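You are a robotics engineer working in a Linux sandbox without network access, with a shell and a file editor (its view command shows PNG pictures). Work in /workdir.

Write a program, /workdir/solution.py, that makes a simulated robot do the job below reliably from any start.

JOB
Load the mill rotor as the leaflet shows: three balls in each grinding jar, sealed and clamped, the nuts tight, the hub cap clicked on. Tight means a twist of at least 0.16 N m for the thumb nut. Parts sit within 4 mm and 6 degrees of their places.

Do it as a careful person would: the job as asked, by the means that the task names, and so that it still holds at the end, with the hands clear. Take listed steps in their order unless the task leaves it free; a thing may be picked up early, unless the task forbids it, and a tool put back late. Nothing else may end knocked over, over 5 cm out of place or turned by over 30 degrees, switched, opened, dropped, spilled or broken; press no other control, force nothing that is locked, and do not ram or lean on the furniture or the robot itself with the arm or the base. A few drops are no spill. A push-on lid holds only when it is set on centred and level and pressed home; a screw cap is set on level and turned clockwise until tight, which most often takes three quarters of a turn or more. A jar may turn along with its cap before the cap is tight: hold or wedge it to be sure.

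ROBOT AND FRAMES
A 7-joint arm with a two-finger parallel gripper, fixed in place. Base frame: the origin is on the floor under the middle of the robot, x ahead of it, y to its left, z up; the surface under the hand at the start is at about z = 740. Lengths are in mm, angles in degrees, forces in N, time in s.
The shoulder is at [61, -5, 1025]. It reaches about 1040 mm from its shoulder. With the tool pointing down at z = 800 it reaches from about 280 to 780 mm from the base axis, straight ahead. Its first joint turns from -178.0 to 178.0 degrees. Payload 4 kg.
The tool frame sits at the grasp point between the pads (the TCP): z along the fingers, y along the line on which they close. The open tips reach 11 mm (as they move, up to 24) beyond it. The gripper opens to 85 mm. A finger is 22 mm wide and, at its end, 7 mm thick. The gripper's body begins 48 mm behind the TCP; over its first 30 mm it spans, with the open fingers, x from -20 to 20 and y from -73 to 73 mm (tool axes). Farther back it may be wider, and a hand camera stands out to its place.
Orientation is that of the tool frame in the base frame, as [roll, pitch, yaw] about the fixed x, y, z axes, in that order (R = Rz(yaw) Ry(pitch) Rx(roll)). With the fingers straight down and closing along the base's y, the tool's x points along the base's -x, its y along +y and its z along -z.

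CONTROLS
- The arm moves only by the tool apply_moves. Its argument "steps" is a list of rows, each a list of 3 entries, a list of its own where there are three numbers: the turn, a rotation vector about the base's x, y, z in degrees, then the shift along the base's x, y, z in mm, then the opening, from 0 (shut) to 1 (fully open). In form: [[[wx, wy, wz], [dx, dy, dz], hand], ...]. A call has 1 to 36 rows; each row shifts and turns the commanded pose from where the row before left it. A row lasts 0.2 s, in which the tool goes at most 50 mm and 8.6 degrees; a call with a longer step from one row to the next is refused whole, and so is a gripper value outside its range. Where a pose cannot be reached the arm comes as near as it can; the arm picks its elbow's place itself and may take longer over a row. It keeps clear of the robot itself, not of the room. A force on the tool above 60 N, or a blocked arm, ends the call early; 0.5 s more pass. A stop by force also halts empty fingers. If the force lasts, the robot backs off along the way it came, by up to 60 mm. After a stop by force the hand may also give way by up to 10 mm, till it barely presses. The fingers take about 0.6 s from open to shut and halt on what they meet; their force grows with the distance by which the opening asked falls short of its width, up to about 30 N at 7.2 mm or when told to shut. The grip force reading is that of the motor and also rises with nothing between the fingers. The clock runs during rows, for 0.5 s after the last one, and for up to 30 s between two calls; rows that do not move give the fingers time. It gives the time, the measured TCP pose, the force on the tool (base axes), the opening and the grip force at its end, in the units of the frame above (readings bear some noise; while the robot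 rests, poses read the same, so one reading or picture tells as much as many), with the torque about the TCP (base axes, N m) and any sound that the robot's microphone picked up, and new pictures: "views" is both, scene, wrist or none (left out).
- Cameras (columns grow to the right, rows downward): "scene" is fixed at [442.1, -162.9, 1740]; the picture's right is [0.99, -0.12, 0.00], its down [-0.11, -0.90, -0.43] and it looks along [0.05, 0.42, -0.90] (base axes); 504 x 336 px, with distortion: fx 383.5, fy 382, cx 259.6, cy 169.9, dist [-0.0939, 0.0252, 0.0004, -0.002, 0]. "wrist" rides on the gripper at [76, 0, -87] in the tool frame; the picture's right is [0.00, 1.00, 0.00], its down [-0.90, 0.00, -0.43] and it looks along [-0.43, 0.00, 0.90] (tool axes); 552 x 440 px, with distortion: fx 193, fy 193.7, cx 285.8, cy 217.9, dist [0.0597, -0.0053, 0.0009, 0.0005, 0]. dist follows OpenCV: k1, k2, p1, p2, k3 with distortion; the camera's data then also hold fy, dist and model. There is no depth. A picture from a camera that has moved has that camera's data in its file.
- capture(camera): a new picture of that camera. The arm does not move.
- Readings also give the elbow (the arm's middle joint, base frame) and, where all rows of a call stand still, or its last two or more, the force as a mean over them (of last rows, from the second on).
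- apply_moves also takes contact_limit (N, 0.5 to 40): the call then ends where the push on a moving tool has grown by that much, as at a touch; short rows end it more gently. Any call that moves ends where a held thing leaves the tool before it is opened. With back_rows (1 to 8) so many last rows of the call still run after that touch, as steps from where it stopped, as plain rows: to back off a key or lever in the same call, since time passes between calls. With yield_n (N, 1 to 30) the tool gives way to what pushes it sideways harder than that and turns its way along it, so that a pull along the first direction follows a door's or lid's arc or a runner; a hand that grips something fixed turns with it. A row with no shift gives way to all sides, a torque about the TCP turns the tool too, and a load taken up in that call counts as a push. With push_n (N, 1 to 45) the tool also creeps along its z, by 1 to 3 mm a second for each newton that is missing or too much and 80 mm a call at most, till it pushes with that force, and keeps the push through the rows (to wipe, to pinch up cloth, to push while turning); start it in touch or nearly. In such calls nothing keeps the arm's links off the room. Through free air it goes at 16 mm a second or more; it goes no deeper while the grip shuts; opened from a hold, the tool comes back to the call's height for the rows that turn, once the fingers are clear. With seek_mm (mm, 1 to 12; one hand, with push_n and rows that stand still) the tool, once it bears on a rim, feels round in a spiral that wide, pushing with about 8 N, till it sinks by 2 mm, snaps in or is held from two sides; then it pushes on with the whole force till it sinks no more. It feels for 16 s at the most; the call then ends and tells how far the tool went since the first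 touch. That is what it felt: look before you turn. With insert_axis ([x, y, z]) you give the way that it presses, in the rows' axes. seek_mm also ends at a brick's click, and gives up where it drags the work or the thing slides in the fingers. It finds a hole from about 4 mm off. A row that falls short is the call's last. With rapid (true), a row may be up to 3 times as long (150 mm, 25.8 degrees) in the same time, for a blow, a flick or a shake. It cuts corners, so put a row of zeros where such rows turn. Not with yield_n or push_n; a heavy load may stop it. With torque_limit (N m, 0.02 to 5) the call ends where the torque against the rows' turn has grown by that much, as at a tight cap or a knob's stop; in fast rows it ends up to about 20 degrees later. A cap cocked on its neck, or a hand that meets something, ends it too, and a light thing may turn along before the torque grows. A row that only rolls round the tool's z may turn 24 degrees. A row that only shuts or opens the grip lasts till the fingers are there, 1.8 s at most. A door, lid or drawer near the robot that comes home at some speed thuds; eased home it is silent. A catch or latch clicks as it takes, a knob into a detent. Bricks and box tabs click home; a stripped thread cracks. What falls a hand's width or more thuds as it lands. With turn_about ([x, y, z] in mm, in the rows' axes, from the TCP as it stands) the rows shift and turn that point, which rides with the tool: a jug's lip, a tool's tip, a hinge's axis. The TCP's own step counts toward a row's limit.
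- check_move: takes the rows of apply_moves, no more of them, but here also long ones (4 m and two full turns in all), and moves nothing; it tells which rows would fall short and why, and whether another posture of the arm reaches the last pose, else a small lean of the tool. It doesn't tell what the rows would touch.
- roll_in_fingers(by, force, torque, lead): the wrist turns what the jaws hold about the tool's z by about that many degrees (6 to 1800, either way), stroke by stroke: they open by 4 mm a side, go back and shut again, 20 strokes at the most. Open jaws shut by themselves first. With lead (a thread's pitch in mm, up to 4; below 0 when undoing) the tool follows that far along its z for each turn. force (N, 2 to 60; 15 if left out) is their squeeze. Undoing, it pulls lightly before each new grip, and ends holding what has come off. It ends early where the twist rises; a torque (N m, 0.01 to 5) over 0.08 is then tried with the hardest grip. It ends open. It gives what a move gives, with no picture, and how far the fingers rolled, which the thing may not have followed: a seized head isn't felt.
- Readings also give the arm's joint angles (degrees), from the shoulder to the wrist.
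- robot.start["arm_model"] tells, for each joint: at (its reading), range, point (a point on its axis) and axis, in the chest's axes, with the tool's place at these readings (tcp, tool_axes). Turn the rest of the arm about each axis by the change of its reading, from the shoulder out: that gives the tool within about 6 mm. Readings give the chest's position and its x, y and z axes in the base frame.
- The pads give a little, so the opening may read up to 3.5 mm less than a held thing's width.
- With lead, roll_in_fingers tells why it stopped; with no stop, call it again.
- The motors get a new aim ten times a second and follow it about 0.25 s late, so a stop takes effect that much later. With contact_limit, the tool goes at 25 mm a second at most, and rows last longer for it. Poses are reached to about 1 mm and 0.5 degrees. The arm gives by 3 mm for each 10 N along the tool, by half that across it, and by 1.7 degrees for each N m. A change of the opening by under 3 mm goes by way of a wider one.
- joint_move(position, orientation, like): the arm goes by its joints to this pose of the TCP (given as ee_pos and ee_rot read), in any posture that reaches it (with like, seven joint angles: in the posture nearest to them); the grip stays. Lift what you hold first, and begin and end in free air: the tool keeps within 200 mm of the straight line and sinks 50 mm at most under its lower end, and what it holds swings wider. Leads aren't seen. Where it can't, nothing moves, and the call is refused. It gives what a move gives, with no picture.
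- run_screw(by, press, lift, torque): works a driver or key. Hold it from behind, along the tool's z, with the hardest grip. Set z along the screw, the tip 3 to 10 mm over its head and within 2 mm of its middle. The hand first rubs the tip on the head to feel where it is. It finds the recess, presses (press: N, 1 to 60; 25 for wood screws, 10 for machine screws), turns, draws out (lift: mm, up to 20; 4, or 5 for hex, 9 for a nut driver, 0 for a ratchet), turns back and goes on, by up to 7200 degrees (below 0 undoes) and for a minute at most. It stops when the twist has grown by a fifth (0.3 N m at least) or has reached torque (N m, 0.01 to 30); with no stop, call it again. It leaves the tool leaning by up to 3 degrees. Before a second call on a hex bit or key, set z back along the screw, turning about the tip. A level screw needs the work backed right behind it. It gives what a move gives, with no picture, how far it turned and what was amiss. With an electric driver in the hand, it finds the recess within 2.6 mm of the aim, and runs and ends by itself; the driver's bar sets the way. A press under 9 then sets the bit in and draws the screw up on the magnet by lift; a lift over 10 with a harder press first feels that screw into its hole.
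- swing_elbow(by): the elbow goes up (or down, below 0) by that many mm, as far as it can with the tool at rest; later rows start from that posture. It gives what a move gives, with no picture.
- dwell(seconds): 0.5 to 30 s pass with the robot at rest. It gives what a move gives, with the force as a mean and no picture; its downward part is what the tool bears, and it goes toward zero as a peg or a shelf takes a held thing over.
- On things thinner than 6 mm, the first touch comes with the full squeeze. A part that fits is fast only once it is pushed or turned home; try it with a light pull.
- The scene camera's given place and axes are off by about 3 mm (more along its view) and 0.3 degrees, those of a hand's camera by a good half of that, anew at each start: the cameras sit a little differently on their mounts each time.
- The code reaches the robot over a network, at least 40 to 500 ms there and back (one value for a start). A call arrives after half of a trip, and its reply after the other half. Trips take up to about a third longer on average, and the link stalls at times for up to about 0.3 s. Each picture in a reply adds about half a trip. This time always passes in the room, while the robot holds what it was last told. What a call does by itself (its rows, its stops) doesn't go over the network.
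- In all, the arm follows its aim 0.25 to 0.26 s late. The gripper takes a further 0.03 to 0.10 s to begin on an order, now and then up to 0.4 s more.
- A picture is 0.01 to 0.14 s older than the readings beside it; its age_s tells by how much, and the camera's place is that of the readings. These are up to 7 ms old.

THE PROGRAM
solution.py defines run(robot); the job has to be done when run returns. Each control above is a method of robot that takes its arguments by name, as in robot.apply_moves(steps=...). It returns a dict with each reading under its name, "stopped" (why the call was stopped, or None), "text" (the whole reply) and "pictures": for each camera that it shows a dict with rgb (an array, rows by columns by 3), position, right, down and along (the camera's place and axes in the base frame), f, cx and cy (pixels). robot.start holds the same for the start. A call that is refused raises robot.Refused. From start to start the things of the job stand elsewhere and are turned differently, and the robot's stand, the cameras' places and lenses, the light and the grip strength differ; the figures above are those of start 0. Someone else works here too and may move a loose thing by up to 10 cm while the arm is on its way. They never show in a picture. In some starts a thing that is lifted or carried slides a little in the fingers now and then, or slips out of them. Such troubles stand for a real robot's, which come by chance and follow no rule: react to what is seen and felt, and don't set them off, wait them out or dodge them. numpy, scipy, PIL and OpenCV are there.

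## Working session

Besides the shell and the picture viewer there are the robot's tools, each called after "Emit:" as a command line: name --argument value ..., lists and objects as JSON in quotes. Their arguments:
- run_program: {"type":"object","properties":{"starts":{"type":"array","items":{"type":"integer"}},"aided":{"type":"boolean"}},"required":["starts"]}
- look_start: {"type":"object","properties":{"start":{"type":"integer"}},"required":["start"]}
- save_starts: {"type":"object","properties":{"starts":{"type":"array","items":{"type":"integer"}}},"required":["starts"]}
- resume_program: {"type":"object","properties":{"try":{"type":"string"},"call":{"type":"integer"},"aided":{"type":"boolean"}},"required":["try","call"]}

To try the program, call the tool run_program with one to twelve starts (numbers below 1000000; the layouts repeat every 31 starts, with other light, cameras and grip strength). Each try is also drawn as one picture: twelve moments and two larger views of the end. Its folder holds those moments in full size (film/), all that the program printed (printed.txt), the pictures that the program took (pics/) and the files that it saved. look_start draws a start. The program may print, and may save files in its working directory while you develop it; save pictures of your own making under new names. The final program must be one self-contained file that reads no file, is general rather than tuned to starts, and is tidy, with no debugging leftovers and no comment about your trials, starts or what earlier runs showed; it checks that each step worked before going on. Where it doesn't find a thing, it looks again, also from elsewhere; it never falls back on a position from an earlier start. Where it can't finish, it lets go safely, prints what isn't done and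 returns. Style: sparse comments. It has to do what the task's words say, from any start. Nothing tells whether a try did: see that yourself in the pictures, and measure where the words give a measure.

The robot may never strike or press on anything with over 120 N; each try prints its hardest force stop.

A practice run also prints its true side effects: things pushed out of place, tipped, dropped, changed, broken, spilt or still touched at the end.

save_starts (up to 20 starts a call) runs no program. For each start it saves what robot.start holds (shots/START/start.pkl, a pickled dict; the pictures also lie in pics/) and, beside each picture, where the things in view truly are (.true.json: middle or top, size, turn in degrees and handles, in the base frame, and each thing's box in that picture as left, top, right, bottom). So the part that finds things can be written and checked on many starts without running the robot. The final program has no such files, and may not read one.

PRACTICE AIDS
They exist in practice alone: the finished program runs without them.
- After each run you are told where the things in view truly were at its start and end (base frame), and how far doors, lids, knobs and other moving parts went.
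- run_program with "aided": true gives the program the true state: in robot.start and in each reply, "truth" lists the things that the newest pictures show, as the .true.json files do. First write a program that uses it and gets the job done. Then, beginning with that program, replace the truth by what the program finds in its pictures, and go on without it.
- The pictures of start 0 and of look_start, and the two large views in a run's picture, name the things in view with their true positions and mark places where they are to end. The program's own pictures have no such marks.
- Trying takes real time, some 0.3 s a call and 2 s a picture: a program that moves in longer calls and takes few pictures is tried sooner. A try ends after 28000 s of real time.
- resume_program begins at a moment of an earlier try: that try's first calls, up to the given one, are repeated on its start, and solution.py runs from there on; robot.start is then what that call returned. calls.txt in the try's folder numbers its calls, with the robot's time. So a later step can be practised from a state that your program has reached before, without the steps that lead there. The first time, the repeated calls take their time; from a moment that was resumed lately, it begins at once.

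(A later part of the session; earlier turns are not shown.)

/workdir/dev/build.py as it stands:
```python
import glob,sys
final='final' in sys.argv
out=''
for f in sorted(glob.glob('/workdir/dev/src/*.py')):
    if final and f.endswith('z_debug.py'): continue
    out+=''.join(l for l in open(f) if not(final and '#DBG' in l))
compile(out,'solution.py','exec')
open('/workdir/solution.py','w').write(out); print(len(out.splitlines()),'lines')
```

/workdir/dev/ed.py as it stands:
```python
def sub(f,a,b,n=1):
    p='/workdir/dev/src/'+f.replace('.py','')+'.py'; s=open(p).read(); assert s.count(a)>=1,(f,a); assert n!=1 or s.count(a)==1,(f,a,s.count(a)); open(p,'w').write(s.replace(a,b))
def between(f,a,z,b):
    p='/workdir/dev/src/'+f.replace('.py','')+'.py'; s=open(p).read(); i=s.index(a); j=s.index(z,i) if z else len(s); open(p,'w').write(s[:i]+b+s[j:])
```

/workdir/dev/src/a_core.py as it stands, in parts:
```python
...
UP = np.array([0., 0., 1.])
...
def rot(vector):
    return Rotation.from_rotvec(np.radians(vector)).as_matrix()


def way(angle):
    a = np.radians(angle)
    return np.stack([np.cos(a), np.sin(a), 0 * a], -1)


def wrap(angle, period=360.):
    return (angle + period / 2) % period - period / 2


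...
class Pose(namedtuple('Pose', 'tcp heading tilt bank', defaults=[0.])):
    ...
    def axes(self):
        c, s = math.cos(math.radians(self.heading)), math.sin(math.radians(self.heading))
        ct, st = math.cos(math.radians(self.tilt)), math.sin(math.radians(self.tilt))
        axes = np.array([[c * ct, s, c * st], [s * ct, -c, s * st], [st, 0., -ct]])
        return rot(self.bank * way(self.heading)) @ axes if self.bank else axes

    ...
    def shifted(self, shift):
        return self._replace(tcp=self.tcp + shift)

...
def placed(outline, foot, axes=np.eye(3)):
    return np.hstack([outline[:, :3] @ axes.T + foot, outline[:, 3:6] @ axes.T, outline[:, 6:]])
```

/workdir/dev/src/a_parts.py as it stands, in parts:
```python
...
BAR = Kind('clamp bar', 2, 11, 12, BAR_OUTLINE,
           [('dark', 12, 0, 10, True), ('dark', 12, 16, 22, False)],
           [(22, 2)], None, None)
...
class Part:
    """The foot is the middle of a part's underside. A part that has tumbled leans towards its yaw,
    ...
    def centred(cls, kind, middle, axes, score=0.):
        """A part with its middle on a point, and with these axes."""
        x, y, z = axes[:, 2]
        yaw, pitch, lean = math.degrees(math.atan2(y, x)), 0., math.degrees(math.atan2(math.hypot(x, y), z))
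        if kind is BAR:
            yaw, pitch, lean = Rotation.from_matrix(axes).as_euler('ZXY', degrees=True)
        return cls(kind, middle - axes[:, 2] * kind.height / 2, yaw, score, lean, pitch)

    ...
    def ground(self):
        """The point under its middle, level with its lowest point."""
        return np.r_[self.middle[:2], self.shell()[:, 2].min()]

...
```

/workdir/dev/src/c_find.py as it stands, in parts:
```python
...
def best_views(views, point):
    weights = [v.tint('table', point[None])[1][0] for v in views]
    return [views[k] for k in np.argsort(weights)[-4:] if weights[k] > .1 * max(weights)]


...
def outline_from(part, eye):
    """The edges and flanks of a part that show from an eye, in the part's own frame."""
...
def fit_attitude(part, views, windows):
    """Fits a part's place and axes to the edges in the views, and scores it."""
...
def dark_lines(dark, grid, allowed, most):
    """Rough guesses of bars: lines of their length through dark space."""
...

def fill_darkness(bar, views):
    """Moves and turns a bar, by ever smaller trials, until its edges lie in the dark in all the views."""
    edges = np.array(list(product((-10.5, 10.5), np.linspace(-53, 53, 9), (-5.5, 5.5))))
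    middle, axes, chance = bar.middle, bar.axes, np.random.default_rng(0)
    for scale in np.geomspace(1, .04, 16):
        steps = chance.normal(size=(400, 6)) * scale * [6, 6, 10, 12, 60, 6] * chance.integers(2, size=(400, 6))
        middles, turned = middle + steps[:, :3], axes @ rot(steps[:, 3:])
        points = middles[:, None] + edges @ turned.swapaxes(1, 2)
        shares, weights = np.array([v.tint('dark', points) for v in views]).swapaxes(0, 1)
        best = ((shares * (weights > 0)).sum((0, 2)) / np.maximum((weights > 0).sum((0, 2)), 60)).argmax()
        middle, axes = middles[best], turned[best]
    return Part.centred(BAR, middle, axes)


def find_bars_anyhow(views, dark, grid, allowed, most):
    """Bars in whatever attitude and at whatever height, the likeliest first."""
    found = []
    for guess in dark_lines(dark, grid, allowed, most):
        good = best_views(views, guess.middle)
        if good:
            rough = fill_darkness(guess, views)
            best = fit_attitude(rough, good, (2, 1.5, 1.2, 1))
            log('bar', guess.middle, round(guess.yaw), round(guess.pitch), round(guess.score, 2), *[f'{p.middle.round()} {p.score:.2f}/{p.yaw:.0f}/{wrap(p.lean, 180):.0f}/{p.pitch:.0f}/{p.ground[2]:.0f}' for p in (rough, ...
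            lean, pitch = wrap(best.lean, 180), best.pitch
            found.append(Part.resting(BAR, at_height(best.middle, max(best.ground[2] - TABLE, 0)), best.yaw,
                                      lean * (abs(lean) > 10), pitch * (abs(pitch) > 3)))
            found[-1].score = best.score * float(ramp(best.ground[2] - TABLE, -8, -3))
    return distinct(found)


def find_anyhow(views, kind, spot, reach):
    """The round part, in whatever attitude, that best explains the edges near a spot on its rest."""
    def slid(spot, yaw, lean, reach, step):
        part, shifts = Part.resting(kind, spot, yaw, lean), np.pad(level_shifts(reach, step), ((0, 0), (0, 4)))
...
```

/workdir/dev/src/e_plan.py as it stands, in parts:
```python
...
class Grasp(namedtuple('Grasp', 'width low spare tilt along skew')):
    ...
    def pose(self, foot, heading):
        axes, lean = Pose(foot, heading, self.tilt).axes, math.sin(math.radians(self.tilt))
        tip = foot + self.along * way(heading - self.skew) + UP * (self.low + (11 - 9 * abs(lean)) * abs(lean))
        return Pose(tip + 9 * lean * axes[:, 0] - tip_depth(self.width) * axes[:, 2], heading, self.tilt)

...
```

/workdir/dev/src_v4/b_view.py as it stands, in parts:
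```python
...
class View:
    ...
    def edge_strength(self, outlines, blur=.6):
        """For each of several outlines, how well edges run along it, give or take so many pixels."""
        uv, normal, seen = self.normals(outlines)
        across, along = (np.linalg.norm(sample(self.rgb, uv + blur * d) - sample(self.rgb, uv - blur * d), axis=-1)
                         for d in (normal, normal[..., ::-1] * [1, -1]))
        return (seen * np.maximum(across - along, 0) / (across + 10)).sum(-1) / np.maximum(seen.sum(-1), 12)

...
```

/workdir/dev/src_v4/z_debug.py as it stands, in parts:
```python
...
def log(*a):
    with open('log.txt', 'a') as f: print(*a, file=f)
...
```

```bash
cd /workdir/dev; head -c 29000 src/f_job.py
```

```text
# ---------------------------------------------------------------- the job

SURVEY_SPOTS = ((-220, 10), (-220, -200), (0, -220), (230, -220), (240, 20), (0, -10))
LEAD, NUT_HOME, FREE_TURN, TIGHT = 1.28 / 360, 108., 1850, .25
MOST_STEPS, MOST_SETBACKS = 200, 12

# The held part's foot and edges in the hand's frame, and the tilt at which it was taken.
Hold = namedtuple('Hold', 'offset shell tilt')


def upright_in_hand(tilt):
    return Pose(UP, 0, tilt).axes.T @ rot(UP * 90)


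class Job:
    def __init__(self, robot):
        self.robot, self.arm = robot, Arm(robot)
        self.todo, self.done, self.doubts = list(SEATS), [], []
        self.rotor = self.bench = self.first_bench = self.plan = self.held = None
        self.stud, self.turned, self.dropped, self.trim = None, 0., set(), 0
        self.bosses, self.bumps, self.shunned, self.doubted, self.setbacks = [], [], [], [], Counter()

    # ------------------------------------------------------------ looking around

    def look_from(self, tcp, turn=0., tilt=0.):
        try:
            self.arm.follow([Pose(tcp, azimuth(tcp) + turn, tilt).within_reach()], views='wrist')
        except Short:
            self.arm.follow([], views='wrist')
        dump(self, 'survey', self.arm.view())  #DBG
        return self.arm.view()

    def find_rotor(self):
        """Spots the rotor from afar, with the arm moved aside if it hides it."""
        self.arm.draw_in()
        for side in (None, 40, -40, 0):
            views = [] if side is None else [self.look_from(SHOULDER + 380 * way(side) + 60 * UP, tilt=24)]
            centre = spot_rotor([View(self.robot.capture(camera='scene')['pictures']['scene']).balance()])
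            if centre is None and views:
                centre = spot_rotor(views)
            if centre is not None:
                return centre
        raise Lost('the rotor is not to be seen')

    def calibrate(self, views, centre):
        """Fits the rotor's place and the camera's mount together to all the views."""
        def outline_of(outline):
            def at(x, view):
                view.set_mount(x[3:])
                return placed(outline, at_height(x, 0), rot(UP * x[2]))
            return at

        mount = self.arm.mount
        play = [.3] * 3 + [.03] * 3 if self.done else [4] * 3 + [.3] * 3
        centre = centre + best_shift(views, placed(ROTOR_RIM, centre), level_shifts(32, 1.6))
        x, _ = fit_edges(views, outline_of(ROTOR_RIM), [*centre[:2], 0, *mount], [5, 5, .01, *play], (6, 4, 3, 2))
        x[2] = rotor_yaw(views, at_height(x, 0))
        if self.rotor:
            turned = wrap(x[2] - self.rotor.yaw, 180)
            x[2] = self.rotor.yaw + turned * (abs(turned) > 8 or apart(x, self.rotor.centre) > 3)
        x, share = fit_edges(views, outline_of(ROTOR_OUTLINE), [*x[:6], *mount[3:]], [5, 5, 3, *play],
                             (1.5, 1.5, 1.3, 1, 1))
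        log('calibrate', x, round(share, 2))  #DBG
        if share < .25:
            raise Lost('the rotor cannot be measured')
        for view in views:
            view.set_mount(x[3:])
        return Rotor(at_height(x, 0), x[2]), x[3:]

    def survey_spots(self):
        """Where to look from, to the right of the rotor and ahead of it; after setbacks, from elsewhere too."""
        setbacks = sum(self.setbacks.values())
        others = np.array(SURVEY_SPOTS[-2::-1]) * (1.45, .6, 1.25, .75, 1.6)[(setbacks - 2) % 5]
        return SURVEY_SPOTS if setbacks < 2 else [*SURVEY_SPOTS[:-1], *others, SURVEY_SPOTS[-1]]

    def survey(self):
        """Measures the rotor and finds the loose parts."""
        arm = self.arm
        centre = self.find_rotor()
        near = centre - way(azimuth(centre)) * max(30, apart(centre, SHOULDER) - 640)
        arm.opening = FULL_GAP
        arm.follow([Pose(at_height(near, 310), azimuth(near), 0).within_reach()])
        views = [self.look_from(at_height(near, 220), tilt=8)]
        centre = spot_rotor([views[0].balance()])
        if centre is None:
            raise Lost('the rotor is not where it seemed to be')
        views += [self.look_from(at_height(near, 175), turn) for turn in (80, -80)]
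        arm.table = table_colour(views, centre)
        views = [view.balance(arm.table) for view in views]
        centre = self.calibrate(views, centre)[0].centre
        leaflet = find_leaflet(views, centre)
        if leaflet is None:
            raise Lost('the leaflet is not to be seen')
        arm.follow([arm.aim.at_level(TABLE + 200).within_reach()])
        for right, ahead in self.survey_spots():
            spot = centre + right * way(leaflet[0] - 90) + ahead * way(leaflet[0])
            tilt = np.clip((apart(spot, SHOULDER) - 300) / 12, 0, 24)
            views.append(self.look_from(at_height(spot - (76 - 1.8 * tilt) * way(azimuth(spot)), 200), tilt=tilt))
        self.rotor, mount = self.calibrate(views, centre)
        if not self.done:
            arm.mount = mount
        wanted = {kind.name: sum(seat.kind is kind for seat in self.todo) for kind in KINDS}
        fitted = [self.rotor.part_in(seat) for seat in self.done]
        self.bench = Bench(views, self.rotor, leaflet, wanted, self.doubted, self.dropped, fitted, self.first_bench)
        self.first_bench = self.first_bench or self.bench
        self.bosses = [p.foot for p in self.first_bench.as_found if p.kind is RING and p.foot[2] > TABLE + TRAY_TOP]
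        for part in (p for p in self.bench.parts if p.kind is not BALL and p.kind.name in self.dropped):
            part.suspect |= not any(part.is_still(old) for old in self.first_bench.as_found)
        log('leaflet', leaflet, *[f'\n  {k} ' + ' '.join(f'{p.score:.2f}{p.foot.round()}{round(p.lean) or ""}' for p in v[:wanted[k] + 1]) for k, v in self.bench.dbg.items()])  #DBG
        dump(self, 'bench', None)  #DBG

    def rotor_columns(self, without=None):
        """The rotor and what is on it, as shape, radius and height."""
        parts = [self.rotor.part_in(seat) for seat in self.done if seat.kind is not BALL]
        return ([(p, p.kind.radius, p.top - TABLE) for p in parts if not without or apart(p.foot, without.foot) > 5]
                + [(Part(NUT, self.rotor.point(at, 0)), radius, top) for at, radius, top in ROTOR_COLUMNS])

    def obstacles(self, without=None):
        """All that stands on the table, less the parts that are centred on a given one."""
        grid = self.bench.grid
        heights = cv2.erode(self.bench.heights, grid.disc(self.trim if without else 0))
        columns = [(p, p.kind.radius, p.top - TABLE) for p in self.bench.parts]
        columns += [(Part(RING, foot), 20, HOLDER_TOP + 10) for foot in self.bosses]
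        columns = [c for c in columns if not without or apart(c[0].foot, without.foot) > 5]
        columns += [(Part(NUT, point), 2, point[2] - TABLE) for point in self.bumps] + self.rotor_columns(without)
        for shape, radius, top in columns:
            window = grid.window(shape.foot, 110)
            heights[window] = np.maximum(heights[window], top * (shape.distance(grid.xy[window]) < radius + .5))
        return Obstacles(grid, heights, self.shunned)

    def body(self):
        """Points on the hand and in what it holds."""
        points = [hand_points(max(self.arm.gap, self.arm.opening))]
        if self.held:
            shell = self.held.shell
            points += [shell, (shell + shell.mean(0)) / 2]
        return np.vstack(points)

    def travel(self, pose, rise, views='none'):
        """Goes over everything to a pose at least so high above the given one."""
        if self.held is None and self.arm.twisted():
            self.arm.draw_in()
        obstacles, body = self.obstacles(), self.body()
        goal = obstacles.above(pose, body, rise)
        self.arm.follow(obstacles.route(self.arm.aim, goal, body), 40 if self.held else 48, views=views)

    # ------------------------------------------------------------ taking a part

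    def choose(self, seat):
        """A plan for the part that is best to take, and whether it has to be put down on the way."""
        goal, heading = self.rotor.part_in(seat), self.arm.aim.heading
        beside, options = self.obstacles(goal), []
        for part in (p for p in self.bench.parts if p.kind is seat.kind and not p.suspect):
            around, doubt = self.obstacles(part), 40 * max(.45 - part.score, 0)
            plan = plan_move(part, around, goal, beside, heading)
            options.append((plan.cost + doubt, plan, False))
            for spot in self.free_spots(part, around) if plan.cost > 12 else ():
                fetch = plan_move(part, around, spot, around, heading, rough=True)
                options.append((fetch.cost + plan_move(spot, around, goal, beside, heading).cost + doubt, fetch, True))
        if not options:
            raise Lost(f'no loose {seat.kind.name} is to be seen')
        cost, plan, staged = min(options, key=lambda option: option[0])
        return self.feasible(plan, cost), staged

    def feasible(self, plan, cost):
        """Where there is no way, the next plan may brush the map's rims, and is carried out by feel."""
        if cost == math.inf:
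            self.trim = min(self.trim + 4, 12)
            raise Lost(f'there is no way to take the {plan.part.kind.name}')
        return plan

    def free_spots(self, part, obstacles):
        """Places on the bare table, well within reach, where a part can be put down."""
        grid = self.bench.grid
        room = ndimage.distance_transform_edt(self.bench.table & (obstacles.maps[0] == 0)) * grid.cell
        score = np.minimum(room, 75) - .1 * abs(np.linalg.norm(grid.xy - SHOULDER[:2], axis=-1) - 520)
        spots = [at_height(grid.xy[i], 0) for i in grid.peaks(score.astype(np.float32), 0, 30, 4)]
        spots = [Part(part.kind, spot, azimuth(spot) + turn) for spot in spots
                 for turn in (range(90, 270, 30) if part.kind is BAR else (0,))]
        fits = [(grid.read(room, spot.shell()).min(), i) for i, spot in enumerate(spots)]
        return [spots[i] for gap, i in sorted(fits, reverse=True)[:3] if gap > 6]

    def sight(self, plan):
        """Measures an upright part again from above; gives the pose to take it in."""
        part, view, grid = plan.part, self.arm.view(), Grid(plan.part.foot, 90, 1.5)
        dump(self, 'hover', view, part=part)  #DBG
        near = np.linalg.norm(grid.xy - part.foot[:2], axis=-1) < 12
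        rests = {part.foot[2] - TABLE, *(self.bench.rests_at(part.foot) if part.kind is not BALL else ())}
        found = [p for rest in rests for p in find_parts([view], grid, part.kind, rest, near, 9.6)]
        found.sort(key=lambda p: -p.score - .1 * (abs(p.foot[2] - part.foot[2]) < 2))
        log('hover', part.kind.name, part.foot, [(p.foot - part.foot, round(float(p.score), 2)) for p in found[:1]], *[round(float(p.score), 2) for p in found[1:]])  #DBG
        if not found or found[0].score < .3:
            self.doubted.append(part)
            raise Lost(f'the {part.kind.name} is not where it was seen')
        turned = wrap(found[0].yaw - part.yaw, 180) * (part.kind is BAR)
        part.foot, part.yaw = found[0].foot, part.yaw + turned
        return plan.grasp.pose(part.foot, plan.pick.heading + turned)

    def pick(self, plan):
        arm, part, grasp, self.plan = self.arm, plan.part, plan.grasp, plan
        depth = part.top - (plan.pick.tcp + grasp.points() @ plan.pick.axes.T)[:, 2].min()
        arm.opening = grasp.width + grasp.spare
        self.travel(plan.pick, depth + 35, 'none' if part.tumbled else 'wrist')
        pose = plan.pick if part.tumbled else self.sight(plan)
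        over = pose.shifted(UP * 8 + rot(pose.bank * way(pose.heading)) @ UP * (min(depth, 16) + 4 if pose.bank else depth + 4))
        way_down = [over.at_level(arm.aim.tcp[2]).within_reach(), over]
        if arm.follow(way_down, 5, contact_limit=6) if self.trim else arm.follow(way_down):
            raise Lost(f'the hand does not get down to the {part.kind.name}')
        arm.home_in((4, 4), 1.2)
        if arm.follow([pose], 5, contact_limit=6) and arm.tcp[2] > pose.tcp[2] + 2:
            self.bumps += [arm.tcp + arm.axes @ [0, side * (arm.gap / 2 + 4), tip_depth(arm.gap)] for side in (-1, 1)]
            raise Lost(f'the fingers do not get round the {part.kind.name}')
        arm.set_opening(0)
        log('grip', arm.gap, grasp.width)  #DBG
        if not -4.5 < arm.gap - grasp.width < 2.5:
            self.doubted.append(part)
            raise Lost(f'the fingers did not close on the {part.kind.name}')
        part.foot = part.foot + grasp.along * (way(pose.heading - grasp.skew) - way(pose.heading))
        part.yaw += grasp.skew
        part.foot -= arm.axes[:, 1] * ((part.middle - arm.tcp) @ arm.axes[:, 1])
        self.held = Hold((part.foot - arm.tcp) @ arm.axes, (part.shell() - arm.tcp) @ arm.axes, arm.measured().tilt)
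        self.bench.parts.remove(part)
        arm.follow([arm.aim.shifted(UP * 14)], 7)
        self.check_gap()

    def check_gap(self):
        if self.arm.gap < self.plan.grasp.width - 4.5:
            raise Lost(f'the {self.plan.part.kind.name} has slipped')

    def check_hold(self, view):
        """Makes sure that the part sits in the fingers as it was taken."""
        kind, (offset, _, tilt) = self.plan.part.kind, self.held
        self.check_gap()
        if kind is not BALL:
            def outline_of(x, _):
                return placed(kind.outline, view.tcp + view.tool @ (offset + [*x[:2], 0]), view.tool @ upright_in_hand(x[2]))

            shift = best_shift([view], outline_of([0, 0, tilt], None), np.outer(np.arange(-12, 12.1, .5), view.tool[:, 0]))
            x, share = fit_edges([view], outline_of, [shift @ view.tool[:, 0], 0, tilt], [2, .3, 3], (2, 1.5, 1, 1))
            log('held', kind.name, offset, round(tilt, 1), x - [0, 0, tilt], round(share, 2), *truth_in_hand(self, kind))  #DBG
            complaint = f'the {kind.name} has shifted in the fingers'
            leeway = self.setbacks[complaint]
            if max(abs(x[0]), abs(x[2] - tilt) / 2) > 2 + leeway or share < .25 - .1 * leeway:
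                raise Trouble(complaint)
        view.hide(view.tcp + self.held.shell @ view.tool.T)

    def pose_for(self, foot, heading):
        """The pose at which the held part stands upright on a point."""
        pose = Pose(foot, heading, self.held.tilt)
        return pose.shifted(-pose.axes @ self.held.offset)

    def let_go(self):
        self.arm.set_opening(self.plan.grasp.width + self.plan.grasp.spare)
        self.held = None

    def put_down(self, spot, pose):
        """Sets the held part on the table and keeps track of it."""
        arm, tumbled = self.arm, self.plan.part.tumbled
        pose = pose if tumbled else self.pose_for(spot.foot, pose.heading)
        self.travel(pose, 25)
        self.check_gap()
        arm.follow([pose.shifted(UP * 20)], 20)
        arm.lower(pose.tcp[2] - (1.5 if tumbled else 6), 4, 2)
        self.let_go()
        spot.score = self.plan.part.score
        self.bench.parts.append(spot)
        if abs(pose.bank) > 5:
            arm.follow([arm.aim.shifted(-24 * arm.aim.axes[:, 2])], 6)
        arm.rise(spot.top - spot.ground[2] + 15, 20)

    # ------------------------------------------------------------ a part that has fallen over

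    def inspect(self, part):
        """Looks closely, from three sides, at how a part lies."""
        arm, views = self.arm, []
        arm.opening = FULL_GAP
        over = part.ground + UP * (max(2 * part.kind.radius, part.kind.height) + 32)
        for turn in np.array([1, 0, -1]) * math.copysign(100, arm.aim.heading - azimuth(over)):
            self.travel(Pose(over - 15 * way(azimuth(over) + turn), azimuth(over) + turn, 0), 0, 'wrist')
            views.append(arm.view())
            for shape, radius, top in self.rotor_columns():
                if top > part.top - TABLE and shape.kind is not BAR:
                    views[-1].hide(np.vstack([circle(radius, z, *shape.foot[:2])[:, :3] for z in (part.top, TABLE + top)]))
            dump(self, 'close', views[-1], part=part)  #DBG
        found = self.bench.find_fallen(views, part.kind, part.ground, 14)
        if found.score < .34 - .02 * sum(self.setbacks.values()):
            self.doubted.append(part)
            raise Lost(f'the fallen {part.kind.name} is not where it was seen')
        self.bench.parts[self.bench.parts.index(part)] = found
        return found

    def stand_up(self, part):
        for _ in range(5):
            part = self.inspect(part)
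            if not part.tumbled:
                return
            around = self.obstacles(part)
            plan = plan_righting(part, around, self.free_spots(part, around), self.arm.aim.heading)
            self.feasible(plan, plan.cost)
            log('RIGHT', part.kind.name, part.middle, round(part.lean), round(part.yaw), round(plan.cost, 1), np.array(plan.grasp), round(plan.pick.heading), '->', plan.put.tcp, round(plan.put.heading), plan.put.tilt, plan.goal.lean)  #DBG
            self.pick(plan)
            self.put_down(plan.goal, plan.put)
            part = plan.goal
        raise Lost(f'the fallen {part.kind.name} does not stand up')

    # ------------------------------------------------------------ fitting a part

    def aim_at(self, seat, heading):
        """Looks at the seat and at the held part; gives the pose in which the part is home."""
        pose = self.pose_for(self.rotor.part_in(seat).foot, heading)
        back = 0 if seat.kind is BAR else 22 + 1.2 * seat.kind.radius
        self.travel(pose.shifted(-back * way(heading)), seat.lead + 28, 'wrist')
        view, old = self.arm.view(), self.rotor
        dump(self, 'over', view, seat=seat)  #DBG
        self.check_hold(view)
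        x, share = fit_edges([view], lambda x, _: placed(ROTOR_OUTLINE, at_height(x, 0), rot(UP * x[2])),
                             [*old.centre[:2], old.yaw], [2, 2, 1], (4, 2, 1.5, 1, 1))
        log('rotor', x - [*old.centre[:2], old.yaw], round(share, 2))  #DBG
        if share < .22:
            raise Lost('the rotor is not where it was seen')
        if apart(x, old.centre) > 1 or abs(x[2] - old.yaw) > .8:
            self.rotor = Rotor(at_height(x, 0), x[2])
        foot = self.rotor.part_in(seat).foot
        if seat.guide is not None:
            x, share = fit_edges([view], lambda x, _: placed(seat.guide, at_height(x, 0)), foot[:2], [1, 1], (2, 1.5, 1, 1))
            log('guide', x - foot[:2], round(share, 2))  #DBG
            if share > .5:
                foot[:2] = x
        if seat.kind is BAR:
            heading += wrap(self.rotor.yaw + 90 - heading, 180)
        return self.pose_for(foot, heading)

    def approach(self, seat, home):
        """Brings the held part just over its guide."""
        arm, start = self.arm, home.shifted(UP * (seat.lead + 13))
        arm.follow(self.obstacles().route(arm.aim, start.shifted(UP * 10), self.body()) + [start], 30)
        arm.home_in((3, 3, 3), 2 if seat.kind is BALL else .45)
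        self.check_gap()

    def insert(self, seat, heading):
        arm = self.arm
        for _ in range(2):
            home = self.aim_at(seat, heading)
            self.approach(seat, home)
            if seat.kind is BALL:
                arm.follow([home], 6)
                return self.check_gap()
            arm.sounds.clear()
            arm.lower(home.tcp[2] - 4 - seat.push / 1.5, seat.push)
            log('insert', seat.kind.name, arm.tcp - home.tcp, arm.force, arm.sounds)  #DBG
            deep = home.tcp[2] + (5 if seat.kind in (JAR, BAR) else 3)
            if arm.tcp[2] > deep:
                arm.follow([], still=2, push_n=max(seat.push, 8), seek_mm=2.5, insert_axis=[0, 0, -1])
                arm.aim = arm.measured()
                log('seek', arm.tcp - home.tcp, arm.reply['stopped'])  #DBG
            if arm.tcp[2] < deep:
                if seat.kind is CAP and 'snap' not in arm.sounds:
                    arm.lower(home.tcp[2] - 22, 25)
                if seat.kind is not CAP or 'snap' in arm.sounds:
                    return self.check_gap()
            arm.follow([arm.aim.at_level(home.tcp[2] + seat.lead + 10)], 6)
        raise Trouble(f'the {seat.kind.name} does not go into its place')

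    def sits(self, seat):
        """Draws the hand back and looks whether the part sits in its place."""
        arm, part = self.arm, self.rotor.part_in(seat)
        if seat.kind is NUT:
            part.foot[2] = TABLE + NUT_HOME
        clear = arm.aim.shifted(UP * (seat.kind.height + 25 - self.plan.grasp.low)).within_reach()
        arm.follow([clear], 20, views='none' if seat.kind is BALL else 'wrist')
        if seat.kind is BALL:
            return True
        view, foot = arm.view(), part.foot.copy()
        dump(self, 'done', view, seat=seat)  #DBG
        share = fit_upright(part, [view], 2.4, (1.5, 1.5, 1))
        log('verify', seat.kind.name, part.foot - foot, round(part.yaw - self.rotor.yaw, 1), round(share, 2))  #DBG
        least = .48 - .07 * self.setbacks[f'the {seat.kind.name} sits badly']
        if seat.kind is RING:
            least = 1 if ring_is_cocked(view, foot) else least - .18
        return share > least and np.linalg.norm(part.foot - foot) < 4.5

    def take_back(self, pose, hold):
        """Takes hold again of a part that sits badly and lifts it off."""
        arm = self.arm
        arm.follow([pose.at_level(arm.aim.tcp[2]).within_reach()])
        arm.lower(pose.tcp[2], 6, 4)
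        arm.set_opening(0)
        self.held = hold
        self.check_gap()

    def count_balls(self, seat):
        arm, jar = self.arm, Part(JAR, self.rotor.point(seat.spot, 24))
        arm.opening, count = 50, 0
        for turn in (0, 50, -50):
            pose = Pose(at_height(jar.foot, 150), azimuth(jar.foot) + turn, 16)
            self.travel(pose.shifted(-(pose.axes @ arm.mount[:3]) * [1, 1, 0]), 0, 'wrist')
            dump(self, 'balls', arm.view(), seat=seat)  #DBG
            count = max(count, balls_in(arm.view(), jar))
            if count == 3:
                break
        return count

    # ------------------------------------------------------------ the nuts

    def turn_nut(self, pose_at, heading, swing=None, **options):
        """Turns the hand about the nut's axis to a heading."""
        start = self.arm.aim
        swing = swing or (23.7 if self.plan.grasp.tilt == 0 else 8.4)
        count = max(math.ceil(abs(heading - start.heading) / swing - 1e-6), 1)
        poses = [pose_at(h) for h in np.linspace(start.heading, heading, count + 1)[1:]]
        return self.arm.follow(poses, swing=swing + .01, **options)

    def holds_fast(self):
        """Tugs at the nut; tells whether it stays down."""
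        arm, start, level = self.arm, self.arm.aim, self.arm.tcp[2]
        for rise in range(6, 16, 3):
            arm.follow([start.shifted(UP * rise)], 3, still=3)
            log('tug', arm.force, round(arm.tcp[2] - level, 1), rise)  #DBG
            if arm.force[2] < -3:
                break
            if arm.tcp[2] > level + 4.5:
                return False
        arm.follow([start.shifted(UP * 1.2)], 4)
        return True

    def start_nut(self, seat):
        """Sets the nut on its stud and turns it until it holds against a pull."""
        arm = self.arm
        last, first = turning_range(self.plan.grasp, self.rotor.part_in(seat).foot)
        last = max(last, first - 190)
        for shift in [0 * UP] * 2 + [1.1 * way(angle) for angle in range(0, 360, 90)]:
            home = self.aim_at(seat, first).shifted(shift)
            self.approach(seat, home)
            touched = arm.lower(home.tcp[2] - 6, seat.push, 1.2)
            log('nut touch', touched, arm.tcp - home.tcp)  #DBG
            if touched and arm.tcp[2] > home.tcp[2] + 5:
                raise Trouble('something is on the stud already')
            if touched:
                foot = arm.aim.tcp + arm.aim.axes @ self.held.offset
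                self.stud, self.turned = foot, first - last
                self.turn_nut(lambda h: self.pose_for(foot - UP * (1.2 + LEAD * (first - h)), h), last, 8.4)
                if self.holds_fast():
                    self.held = None
                    return
                self.stud = None
            arm.follow([arm.aim.at_level(max(arm.aim.tcp[2], home.tcp[2] + 12))], 6)
        raise Trouble('the thumb nut does not take its thread')

    def tighten(self, seat):
        """Runs the nut down stroke by stroke, and pulls it up until the twist is there."""
        arm, grasp = self.arm, self.plan.grasp
        last, first = turning_range(grasp, self.rotor.part_in(seat).foot)

        def pose_at(heading, lead=LEAD):
            return grasp.pose(at_height(self.stud, NUT_HOME + 1 - lead * (first - heading)), heading)

        if np.linalg.norm(arm.tcp - pose_at(arm.aim.heading).tcp) > 14:
            self.stud = self.rotor.part_in(seat).foot
            arm.opening = grasp.width + 14
            self.travel(pose_at(first), 35)
            arm.follow([pose_at(first).at_level(arm.aim.tcp[2]).within_reach()])
        else:
            arm.set_opening(grasp.width + 8)
        arm.lower(pose_at(arm.aim.heading, 0).tcp[2], 6, 4)
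        arm.follow([pose_at(arm.aim.heading, 0)])
        snug = False
        while self.turned < 2.2 * FREE_TURN:
            free = FREE_TURN - self.turned
            arm.set_opening(grasp.width + 8)
            self.turn_nut(lambda h: pose_at(h, 0), first, still=1)
            arm.set_opening(grasp.width - 4.5 if free > 0 else 0)
            if arm.gap < max(arm.opening + 1, 20):
                self.stud = None
                raise Lost('the thumb nut is not on its stud')
            if free > 0:
                self.turn_nut(pose_at, max(last, first - free - 10))
            elif not snug:
                snug = self.turn_nut(pose_at, last, 8.4, torque_limit=.13)
            log('stroke', round(self.turned + first - arm.aim.heading), snug, arm.tcp - arm.aim.tcp, arm.force, arm.torque)  #DBG
            while snug and arm.aim.heading > last + 6:
                self.turn_nut(pose_at, arm.aim.heading - 6, still=3)
                twist = (arm.torque + np.cross(arm.tcp - self.stud, arm.force) / 1000)[2]
                log('twist', round(twist, 2), round(self.turned + first - arm.aim.heading))  #DBG
                if twist > TIGHT:
                    self.stud = None
                    return
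            self.turned += first - arm.aim.heading
        raise Trouble('the thumb nut does not get tight')

    # ------------------------------------------------------------ the whole

    def fit(self, seat):
        if self.stud is None:
            loose = [part for part in self.bench.parts if part.kind is seat.kind]
            loose.sort(key=lambda part: (sum(part.distance(pose.tcp) < 30 for pose in self.shunned), part.suspect))
            if loose and loose[0].suspect:
                self.stand_up(loose[0])
            plan, staged = self.choose(seat)
            log('PLAN', seat.kind.name, seat.spot, round(plan.cost, 1), staged, tuple(plan.grasp), round(plan.pick.heading), round(plan.put.heading))  #DBG
            self.pick(plan)
            if staged:
                return self.put_down(plan.goal, plan.put)
            if seat.kind is NUT:
                self.start_nut(seat)
            else:
                self.insert(seat, plan.put.heading)
        if seat.kind is NUT:
            self.tighten(seat)
        pose, hold = self.arm.aim, self.held
        self.let_go()
        if not self.sits(seat):
            if seat.kind is not NUT:
                self.take_back(pose, hold)
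                raise Trouble(f'the {seat.kind.name} sits badly')
            self.doubts.append('a thumb nut is tight but may not be all the way down')
        self.done.append(self.todo.pop(0))
        self.setbacks, self.bumps, self.shunned, self.trim = Counter(), [], [], 0
        if seat.kind is BALL and self.todo[0][:2] != seat[:2] and self.count_balls(seat) < 3:
            self.make_up_balls()

    def make_up_balls(self):
        """A jar seems short of a ball: it gets another if one too many lies about."""
        self.todo.insert(0, self.done.pop())
        self.survey()
        loose = sum(part.kind is BALL and part.score > .35 for part in self.bench.parts)
        if loose < sum(seat.kind is BALL for seat in self.todo):
            self.done.append(self.todo.pop(0))
            self.doubts.append('a jar may hold fewer than three balls')

    def back_off(self):
        """Puts back what the hand holds and lifts the hand clear; tells whether it put something back."""
        arm = self.arm
        arm.follow([], still=4)
        if self.held:
            self.dropped.add(self.plan.part.kind.name)
        if self.held and arm.gap >= 4 and self.stud is not None and not self.holds_fast():
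            self.stud = None
        if self.held is None or arm.gap < 4 or self.stud is not None:
            self.held
```

```bash
cd /workdir/dev; tail -c +29001 src/f_job.py; cat src/z_debug.py; grep -n "def find_bars_anyhow" -A28 e11.py
```

```text
 = None
            arm.set_opening(min(max(arm.opening, arm.gap + 8), FULL_GAP))
            arm.rise(50, 15)
            return False
        arm.rise(25, 8)
        if arm.twisted():
            arm.draw_in()
        spot, pose = self.plan.part, self.plan.pick
        if spot.kind is RING or sum(self.setbacks.values()) > 3:
            spot = (self.free_spots(spot, self.obstacles()) + [spot])[0]
            pose = pose if spot.kind is BAR else pose._replace(heading=azimuth(spot.foot))
        self.put_down(spot, pose)
        return True

    def leave(self):
        """Lowers what is still in the hand until it rests, lets go, and lifts the hand clear."""
        arm = self.arm
        with suppress(Trouble):
            if self.held:
                arm.lower(arm.tcp[2] + TABLE - (arm.tcp + self.held.shell @ arm.axes.T)[:, 2].min(), 4, 5)
        with suppress(Trouble):
            arm.set_opening(max(arm.opening, arm.gap + 8), still=3)
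        with suppress(Trouble):
            arm.rise(max(30, TABLE + 230 - arm.tcp[2]), 45)

    def work(self):
        known, stuck = False, False
        for _ in range(MOST_STEPS):
            if not self.todo or sum(self.setbacks.values()) >= MOST_SETBACKS + 2 * stuck:
                break
            try:
                if stuck:
                    known &= self.back_off()
                    stuck = False
                elif not known:
                    self.survey()
                    known = True
                else:
                    self.fit(self.todo[0])
            except (Trouble, ValueError, cv2.error) as trouble:
                print('Trying again:', trouble)
                log('TROUBLE', trouble, '' if isinstance(trouble, Trouble) else traceback.format_exc())  #DBG
                self.setbacks[str(trouble)] += 1
                if self.plan and (isinstance(trouble, Short) or self.setbacks[str(trouble)] > 1):
                    self.shunned += [self.plan.pick, self.plan.put]
                known, stuck = known and type(trouble) is Trouble, True
        self.leave()


def run(robot):
    job = Job(robot)
    job.work()
    for doubt in job.doubts:
        print('Not certain:', doubt)
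    print('Not done: ' + ', '.join(seat.kind.name for seat in job.todo) if job.todo else 'The rotor is loaded.')


import pickle, json, time, traceback
np.set_printoptions(precision=2, suppress=True, linewidth=200)
_N = [0, 0]
def log(*a):
    with open('log.txt', 'a') as f: print(*a, file=f)
def log_call(arm, n, limits):
    _N[1] += 1; r = arm.reply
    with open('calls.log', 'a') as f:
        print(_N[1], r['time_s'], n, limits or '', arm.tcp, r['ee_rot'], 'F', r['ft_force'], r['ft_torque'], 'g', r['finger_gap'], r['gripper_force'], 'j', [round(a) for a in r['joint angles']], r.get('heard', ''), (r['stopped'] or '')[:90], file=f)
    if any(w in r['text'] for w in ('short','reach')): log('  TEXT', _N[1], [l for l in r['text'].splitlines() if 'short' in l or 'reach' in l])
    if r.get('heard'): log('  heard', r['heard'], 'call', _N[1], r['time_s'])
def dump(job, tag, view, **kw):
    _N[0] += 1
    d = {k: (dict(kind=v.kind.name, foot=v.foot, yaw=v.yaw) if isinstance(v, Part) else (v.kind.name, v.spot, v.height)) for k, v in kw.items()}
    a = job.arm
    if view: d.update(pic=view.picture, p=view.tcp, R=view.tool, gap=a.gap, truth=a.reply.get('truth'))
    else: d.update(heights=job.bench.heights.astype(np.float16), table=job.bench.table, parts=[(p.kind.name, p.foot, p.yaw, p.score) for p in job.bench.parts])
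    d.update(mount=a.mount, tablelog=a.table, rotor=job.rotor and tuple(job.rotor), held=job.held and (job.held.offset, job.held.tilt), grasp=job.plan and tuple(job.plan.grasp), t=a.reply['time_s'], call=_N[1])
    pickle.dump(d, open(f'{_N[0]:03d}_{tag}.pkl', 'wb'))
    if tag != 'survey': log(f'[{_N[0]} {tag} t={a.reply["time_s"]:.0f} call {_N[1]}]')
_NAMES = {'jar': 'grinding jar', 'lid': 'grinding jar lid', 'ball': 'grinding ball'}
def truth_in_hand(job, kind):
    a = job.arm; T = [t for t in a.reply.get('truth') or [] if t['name'] == _NAMES.get(kind.name, kind.name)]
    if not T: return ''
    t = min(T, key=lambda t: apart(t['centre'], a.tcp))
    return 'TRUE', t['centre'] - (a.tcp + a.axes @ (job.held[0] + upright_in_hand(job.held.tilt) @ UP * kind.height / 2)), t['foot_top_z']
106:def find_bars_anyhow(views, grid, allowed, most):
107-    """Bars in whatever attitude and at whatever height, the likeliest first."""
108-    def refined(guess, lean):
109-        part = Part.centred(BAR, guess.middle, guess.axes @ rot([0, lean, 0]))
110-        shifts = np.array(list(product(range(-8, 9, 2), repeat=3))) @ part.axes.T
111-        strength = sum(v.edge_strength(placed(outline_from(part, v.eye), part.foot, part.axes)[::2]
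112-                                       + np.pad(shifts, ((0, 0), (0, 4)))[:, None],
113-                                       2 * v.picture['f'] / np.linalg.norm(v.eye - part.foot)) for v in good)
114-        part.foot += shifts[strength.argmax()]
115-        return fit_attitude(fit_attitude(part, good, (5, 4, 3, 2)), good, (2, 1.5, 1.2, 1))
116-
117-    found = []
118-    for guess in dark_lines(views, grid, allowed, most):
119-        good = best_views(views, guess.middle)
120-        if good:
121-            fits = [refined(guess, lean) for lean in (0, 45, 90, 135)]
122-            log('bar', guess.middle, round(guess.yaw), round(guess.pitch), round(guess.score, 2), *[f'{p.score:.2f}/{p.lean:.0f}/{p.pitch:.0f}/{p.ground[2]:.0f}' for p in fits])  #DBG
123-            best = max(fits, key=lambda p: p.score)
124-            lean, pitch = (angle * (abs(angle) > least) for angle, least in ((wrap(best.lean, 180), 12), (best.pitch, 3)))
125-            found.append(Part.centred(BAR, best.middle, Part(BAR, 0 * UP, best.yaw, 0, lean, pitch).axes, best.score))
126-    return distinct(found)
127-
128-
129-''')
```

```bash
cd /workdir/dev; cp -r src src_v5; cat > e17.py <<'EOF'
from ed import *
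between('c_find',"def fill_darkness","            lean, pitch = wrap(best",'''def find_bars_anyhow(views, dark, grid, allowed, most):
    """Bars in whatever attitude and at whatever height, the likeliest first."""
    def refined(guess, lean):
        part = Part.centred(BAR, guess.middle, guess.axes @ rot([0, lean, 0]))
        shifts = np.array(list(product(range(-8, 9, 2), repeat=3))) @ part.axes.T
        strength = sum(v.edge_strength(placed(outline_from(part, v.eye), part.foot, part.axes)[::2]
                                       + np.pad(shifts, ((0, 0), (0, 4)))[:, None],
                                       2 * v.picture['f'] / np.linalg.norm(v.eye - part.foot)) for v in good)
        part.foot += shifts[strength.argmax()]
        return fit_attitude(fit_attitude(part, good, (5, 4, 3, 2)), good, (2, 1.5, 1.2, 1))

    found = []
    for guess in dark_lines(dark, grid, allowed, most):
        good = best_views(views, guess.middle)
        if good:
            fits = [refined(guess, lean) for lean in (0, 45, 90, 135)]
            log('bar', guess.middle, round(guess.yaw), round(guess.pitch), round(guess.score, 2), *[f'{p.score:.2f}/{wrap(p.lean, 180):.0f}/{p.pitch:.0f}/{p.ground[2]:.0f}' for p in fits])  #DBG
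            best = max(fits, key=lambda p: p.score)
''')
sub('f_job',"""        over = pose.shifted(UP * 8 + rot(pose.bank * way(pose.heading)) @ UP * (min(depth, 16) + 4 if pose.bank else depth + 4))
""","""        back = rot(pose.bank * way(pose.heading)) @ UP * (4 + (min(depth, 16) if pose.bank else depth))
        over = pose.shifted(back + UP * 8)
""")
EOF
python3 e17.py; python3 build.py; cat t47.py; time python3 t47.py 032_start0:4:13 032_start0:6:13 032_start5:7:13 032_start5:9:14 032_start5:10:14 030_start61:4:14 2>&1 | tail -50
```

```text
1890 lines
from lib import *
for run,k,n in [a.split(':') for a in sys.argv[1:]]:
    n=int(n); first=job_of(run,0,0).bench; V,B=survey_of(run,int(k)); j=job_of(run,int(k),n); j.done=[s for s in j.done if s.kind is not RING]; t=time.time()
    wanted={kind.name:sum(s.kind is kind for s in j.todo) for kind in KINDS}
    j.bench=Bench(V,j.rotor,find_leaflet(V[:3],j.rotor.centre),wanted,[],{BAR.name},[j.rotor.part_in(s) for s in j.done],first)
    print(run,k,round(time.time()-t,1))
    for p in j.bench.dbg[BAR.name]:
        print('  ',p.middle,round(p.yaw),round(p.lean),round(p.pitch),round(p.score,2))
        if p.tumbled and p in j.bench.parts:
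            t=time.time(); around=j.obstacles(p); plan=plan_righting(p,around,j.free_spots(p,around),20); print(round(plan.cost,1),plan.grasp and np.array(plan.grasp),plan.pick and np.array(plan.pick[1:]),plan.put and np.array(plan.put[1:]),round(time.time()-t,1))
    tray (136, 80) 0.83 50 [456.45 -78.11]
    tray (146, 64) 0.81 46 [630.45  85.89]
    tray (136, 80) 0.81 50 [454.35 -77.85]
    tray (146, 64) 0.73 44 [630.35  86.15]
    tray (136, 80) 0.81 50 [454.35 -77.85]
    tray (146, 64) 0.73 44 [630.35  86.15]
    bar [ 628.35 -189.85  780.  ] 42 48 0.93 0.36/-2/49/743 0.28/28/43/740 0.30/86/47/741 0.33/-13/51/720
    bar [ 632.35 -209.85  796.  ] 42 32 0.85 0.42/-2/27/764 0.31/44/33/753 0.34/-89/31/761 0.36/-61/33/763
    bar [ 628.35 -165.85  740.  ] 30 0 0.84 0.16/-10/-4/732 0.21/41/-4/720 0.22/-86/2/734 0.23/-41/-6/736
    bar [ 548.35 -217.85  836.  ] 36 0 0.83 0.28/9/4/832 0.24/48/-1/812 0.20/-80/-4/805 0.22/-29/0/824
    bar [ 624.35 -169.85  756.  ] 24 0 0.83 0.25/-8/-4/746 0.29/47/-6/746 0.22/-87/-5/742 0.26/-42/-4/739
    bar [ 624.35 -177.85  768.  ] 18 -32 0.82 0.28/5/-22/728 0.49/40/-32/713 0.31/85/-26/726 0.38/-47/-28/715
032_start5 9 20.6
   [ 636.46 -203.91  794.68] 38 0 27 0.42
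7.4 [22  2 14 16 15  0] [-51.76 -11.26   0.  ] [-69.66  16.     0.  ] 0.3
   [ 271.32 -489.08  746.  ] 45 0 0 0.25
    tray (136, 80) 0.83 50 [456.45 -78.11]
    tray (146, 64) 0.81 46 [630.45  85.89]
    tray (136, 80) 0.81 50 [456.42 -78.04]
    tray (146, 64) 0.74 44 [630.42  85.96]
    tray (136, 80) 0.81 50 [456.42 -78.04]
    tray (146, 64) 0.74 44 [630.42  85.96]
    bar [692.42 189.96 820.  ] 150 48 0.82 0.34/8/50/773 0.23/36/49/768 0.35/-65/50/772 0.43/-71/50/774
    bar [700.42 181.96 832.  ] 126 40 0.8 0.12/12/35/791 0.17/49/41/791 0.18/-74/40/788 0.19/-35/38/796
    bar [680.42 189.96 832.  ] 162 40 0.71 0.25/5/42/795 0.15/36/39/794 0.25/-83/40/794 0.32/-61/50/785
    bar [ 552.42 -226.04  836.  ] 42 -8 0.69 0.61/2/0/834 0.32/49/-4/815 0.29/-81/-7/823 0.44/-32/-0/830
    bar [ 556.42 -222.04  824.  ] 48 -8 0.68 0.33/12/-7/820 0.33/51/-11/806 0.38/-77/-9/810 0.27/-32/-5/805
    bar [ 632.42 -198.04  792.  ] 42 8 0.68 0.31/-6/9/773 0.41/27/15/765 0.35/83/11/758 0.62/-42/17/765
032_start5 10 18.7
   [ 635.75 -201.06  791.59] 37 -42 17 0.62
30.0 [12 12 14 32 45  0] [-34.73   7.78 -45.78] [-37.15  32.     0.  ] 0.5
   [677.31 203.72 822.33] 154 -71 50 0.43
   [ 219.61 -163.01  746.  ] 136 0 0 0.2
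   [704.67 189.15 837.1 ] 131 -35 38 0.19
    tray (136, 80) 0.77 140 [477.97 123.73]
    tray (146, 64) 0.79 132 [331.97 273.73]
    tray (136, 80) 0.76 140 [477.91 123.8 ]
    tray (146, 64) 0.82 132 [331.91 275.8 ]
    tray (136, 80) 0.76 140 [477.91 123.8 ]
    tray (146, 64) 0.82 132 [331.91 275.8 ]
    bar [677.91 101.8  756.  ] 138 0 0.85 0.30/-9/0/744 0.42/52/0/738 0.74/-88/0/740 0.38/-34/0/739
    bar [681.91 101.8  744.  ] 138 0 0.74 0.30/-9/0/745 0.41/53/0/721 0.75/-88/0/740 0.34/-44/1/728
    bar [577.91 185.8  836.  ] 48 8 0.67 0.51/-8/-0/833 0.46/17/-0/833 0.35/-80/0/822 0.42/-23/-0/832
    bar [589.91 189.8  848.  ] 48 0 0.65 0.50/-8/0/833 0.47/18/-0/833 0.35/-80/0/822 0.40/-21/-0/832
    bar [689.91 109.8  776.  ] 132 40 0.61 0.23/4/36/728 0.28/51/32/721 0.42/-89/34/726 0.26/-77/32/730
    bar [581.91 185.8  824.  ] 48 0 0.6 0.50/-8/0/833 0.31/17/-1/823 0.27/77/-6/800 0.33/-31/-0/823
030_start61 4 18.1
   [680.71 100.35 751.18] 136 -88 0 0.75
7.5 [12 12  7 -8 15  0] [45.72 -8.   -1.77] [101.09  -8.   -45.  ] 0.7
   [369.11  83.46 746.  ] 45 0 0 0.21
real	6m5.696s
user	5m54.995s
sys	0m8.436s
```

```bash
cd /workdir/dev; grep -c fill_darkness src/c_find.py; python3 build.py; ls /workdir; cat sm.sh st.py inj.sh inject.py
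```

```text
0
1890 lines
dev
pics
runs
shots
solution.py
start0
v
#!/bin/bash
# usage: sm.sh run pattern
sed 's/np.float64//g; s/np.float32//g; s/array//g; s/  */ /g' /workdir/runs/$1/log.txt | grep -E "$2" | cut -c1-${3:-150}
import glob,re,sys,numpy as np,collections
np.set_printoptions(precision=2,suppress=True,linewidth=200)
S=collections.defaultdict(list); V=collections.defaultdict(list); H=collections.defaultdict(list); HV=collections.defaultdict(list)
num=lambda s:[float(x) for x in re.findall(r'-?\d+\.?\d*(?:e-?\d+)?',s.replace('float64','').replace('float32',''))]
for f in sorted(sum([glob.glob(f'/workdir/runs/{p}*/log.txt') for p in sys.argv[1:]],[])):
    L=open(f).read().split('\n'); run=f.split('/')[-2]
    for i,l in enumerate(L):
        if m:=re.match(r'insert (.*?) \[(.*?)\]',l):
            S[m[1]].append(num(m[2]))
            for n in L[i+1:i+3]:
                if n.startswith('seek'): print(run,m[1],num(m[2]),n[:70])
        if m:=re.match(r'nut touch True \[(.*?)\]',l): S['nut'].append(num(m[1]))
        if m:=re.match(r'verify (.*?) (\[.*)',l): V[m[1]].append(num(m[2]))
        if m:=re.match(r'held (.*?) (\[.*?)(TRUE.*)?$',l): H[m[1]].append(num(m[2])[4:8])
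        if m:=re.match(r'hover (.*?) (\[.*)',l): HV[m[1]].append(num(m[2])[-1] if len(num(m[2]))>3 else 0)
for k,v in S.items():
    v=np.array(v); print('insert',k,len(v),'lat rms/max',np.sqrt((v[:,:2]**2).sum(1).mean()).round(2),np.hypot(*v[:,:2].T).max().round(2),'z',np.percentile(v[:,2],[0,10,50,90,100]))
for k,v in V.items():
    v=np.array(v); print('verify',k,len(v),'off',np.sort(np.linalg.norm(v[:,:3],axis=1))[-4:],'z',v[:,2].min(),v[:,2].max(),'share',np.sort(v[:,-1])[:5])
for k,v in H.items():
    v=np.array(v); print('held',k,len(v),'x',np.sort(abs(v[:,0]))[-3:],'tilt',np.sort(abs(v[:,2]))[-3:],'share',np.sort(v[:,-1])[:4])
for k,v in HV.items(): print('hover',k,np.sort(v)[:6])
#!/bin/bash
# usage: inj.sh "settings"
cd /workdir/dev; python3 build.py; cat inject.py >> ../solution.py; echo "$1" >> ../solution.py
cat >> ../solution.py <<'P'
import builtins
def print(*a, **k):
    if k: builtins.print(*a, **k)
    elif not str(a[0]).startswith('Trying'): builtins.print(*a)
P

# ---- dev only: lets parts go on the way, to practise the recovery
_travel = Job.travel
def _drop_travel(self, pose, rise, views='none'):
    kind = self.plan.part.kind if self.held else None
    if kind and views == 'wrist' and DROPS.get(kind.name, 0) > 0 and RNG.random() < CHANCE:
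        DROPS[kind.name] -= 1
        arm = self.arm
        obstacles, body = self.obstacles(), self.body()
        poses = obstacles.route(arm.aim, obstacles.above(pose, body, rise), body)
        path = [arm.aim]
        for goal in poses:
            start = path[-1]
            count = math.ceil(max(np.linalg.norm(goal.tcp - start.tcp) / 40, start.turn_to(goal) / 8.4) - 1e-6)
            path += [start.towards(goal, (i + 1) / count) for i in range(count)]
        k = int(RNG.integers(min(3, len(path) - 1), len(path) + 1))
        path += [path[-1]] * 3
        rows = []
        for i, (a, b) in enumerate(list(zip(path, path[1:]))[:k + 1]):
            if i >= k - 1: arm.opening = self.plan.grasp.width + 8
            rows.append(arm.row(b.tcp - a.tcp, b.axes @ a.axes.T))
        arm.send(rows); arm.aim = path[len(rows)]
        log('DROP', kind.name, 'h', round(arm.tcp[2] - TABLE), 'from rotor', round(apart(arm.tcp, self.rotor.centre)), 'call', _N[1])
        arm.set_opening(0, 3)
        self.setbacks = Counter()
        raise Trouble('dropped')
    return _travel(self, pose, rise, views)
Job.travel = _drop_travel

def run(robot):
    global RNG
    RNG = np.random.default_rng(int(abs(robot.start['ee_pos'][1]) * 10) + SEED)
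    job = Job(robot)
    job.todo = [s for s in SEATS if s.kind.name not in SKIP]
    job.work()
    print('left', [s.kind.name for s in job.todo], DROPS)
```

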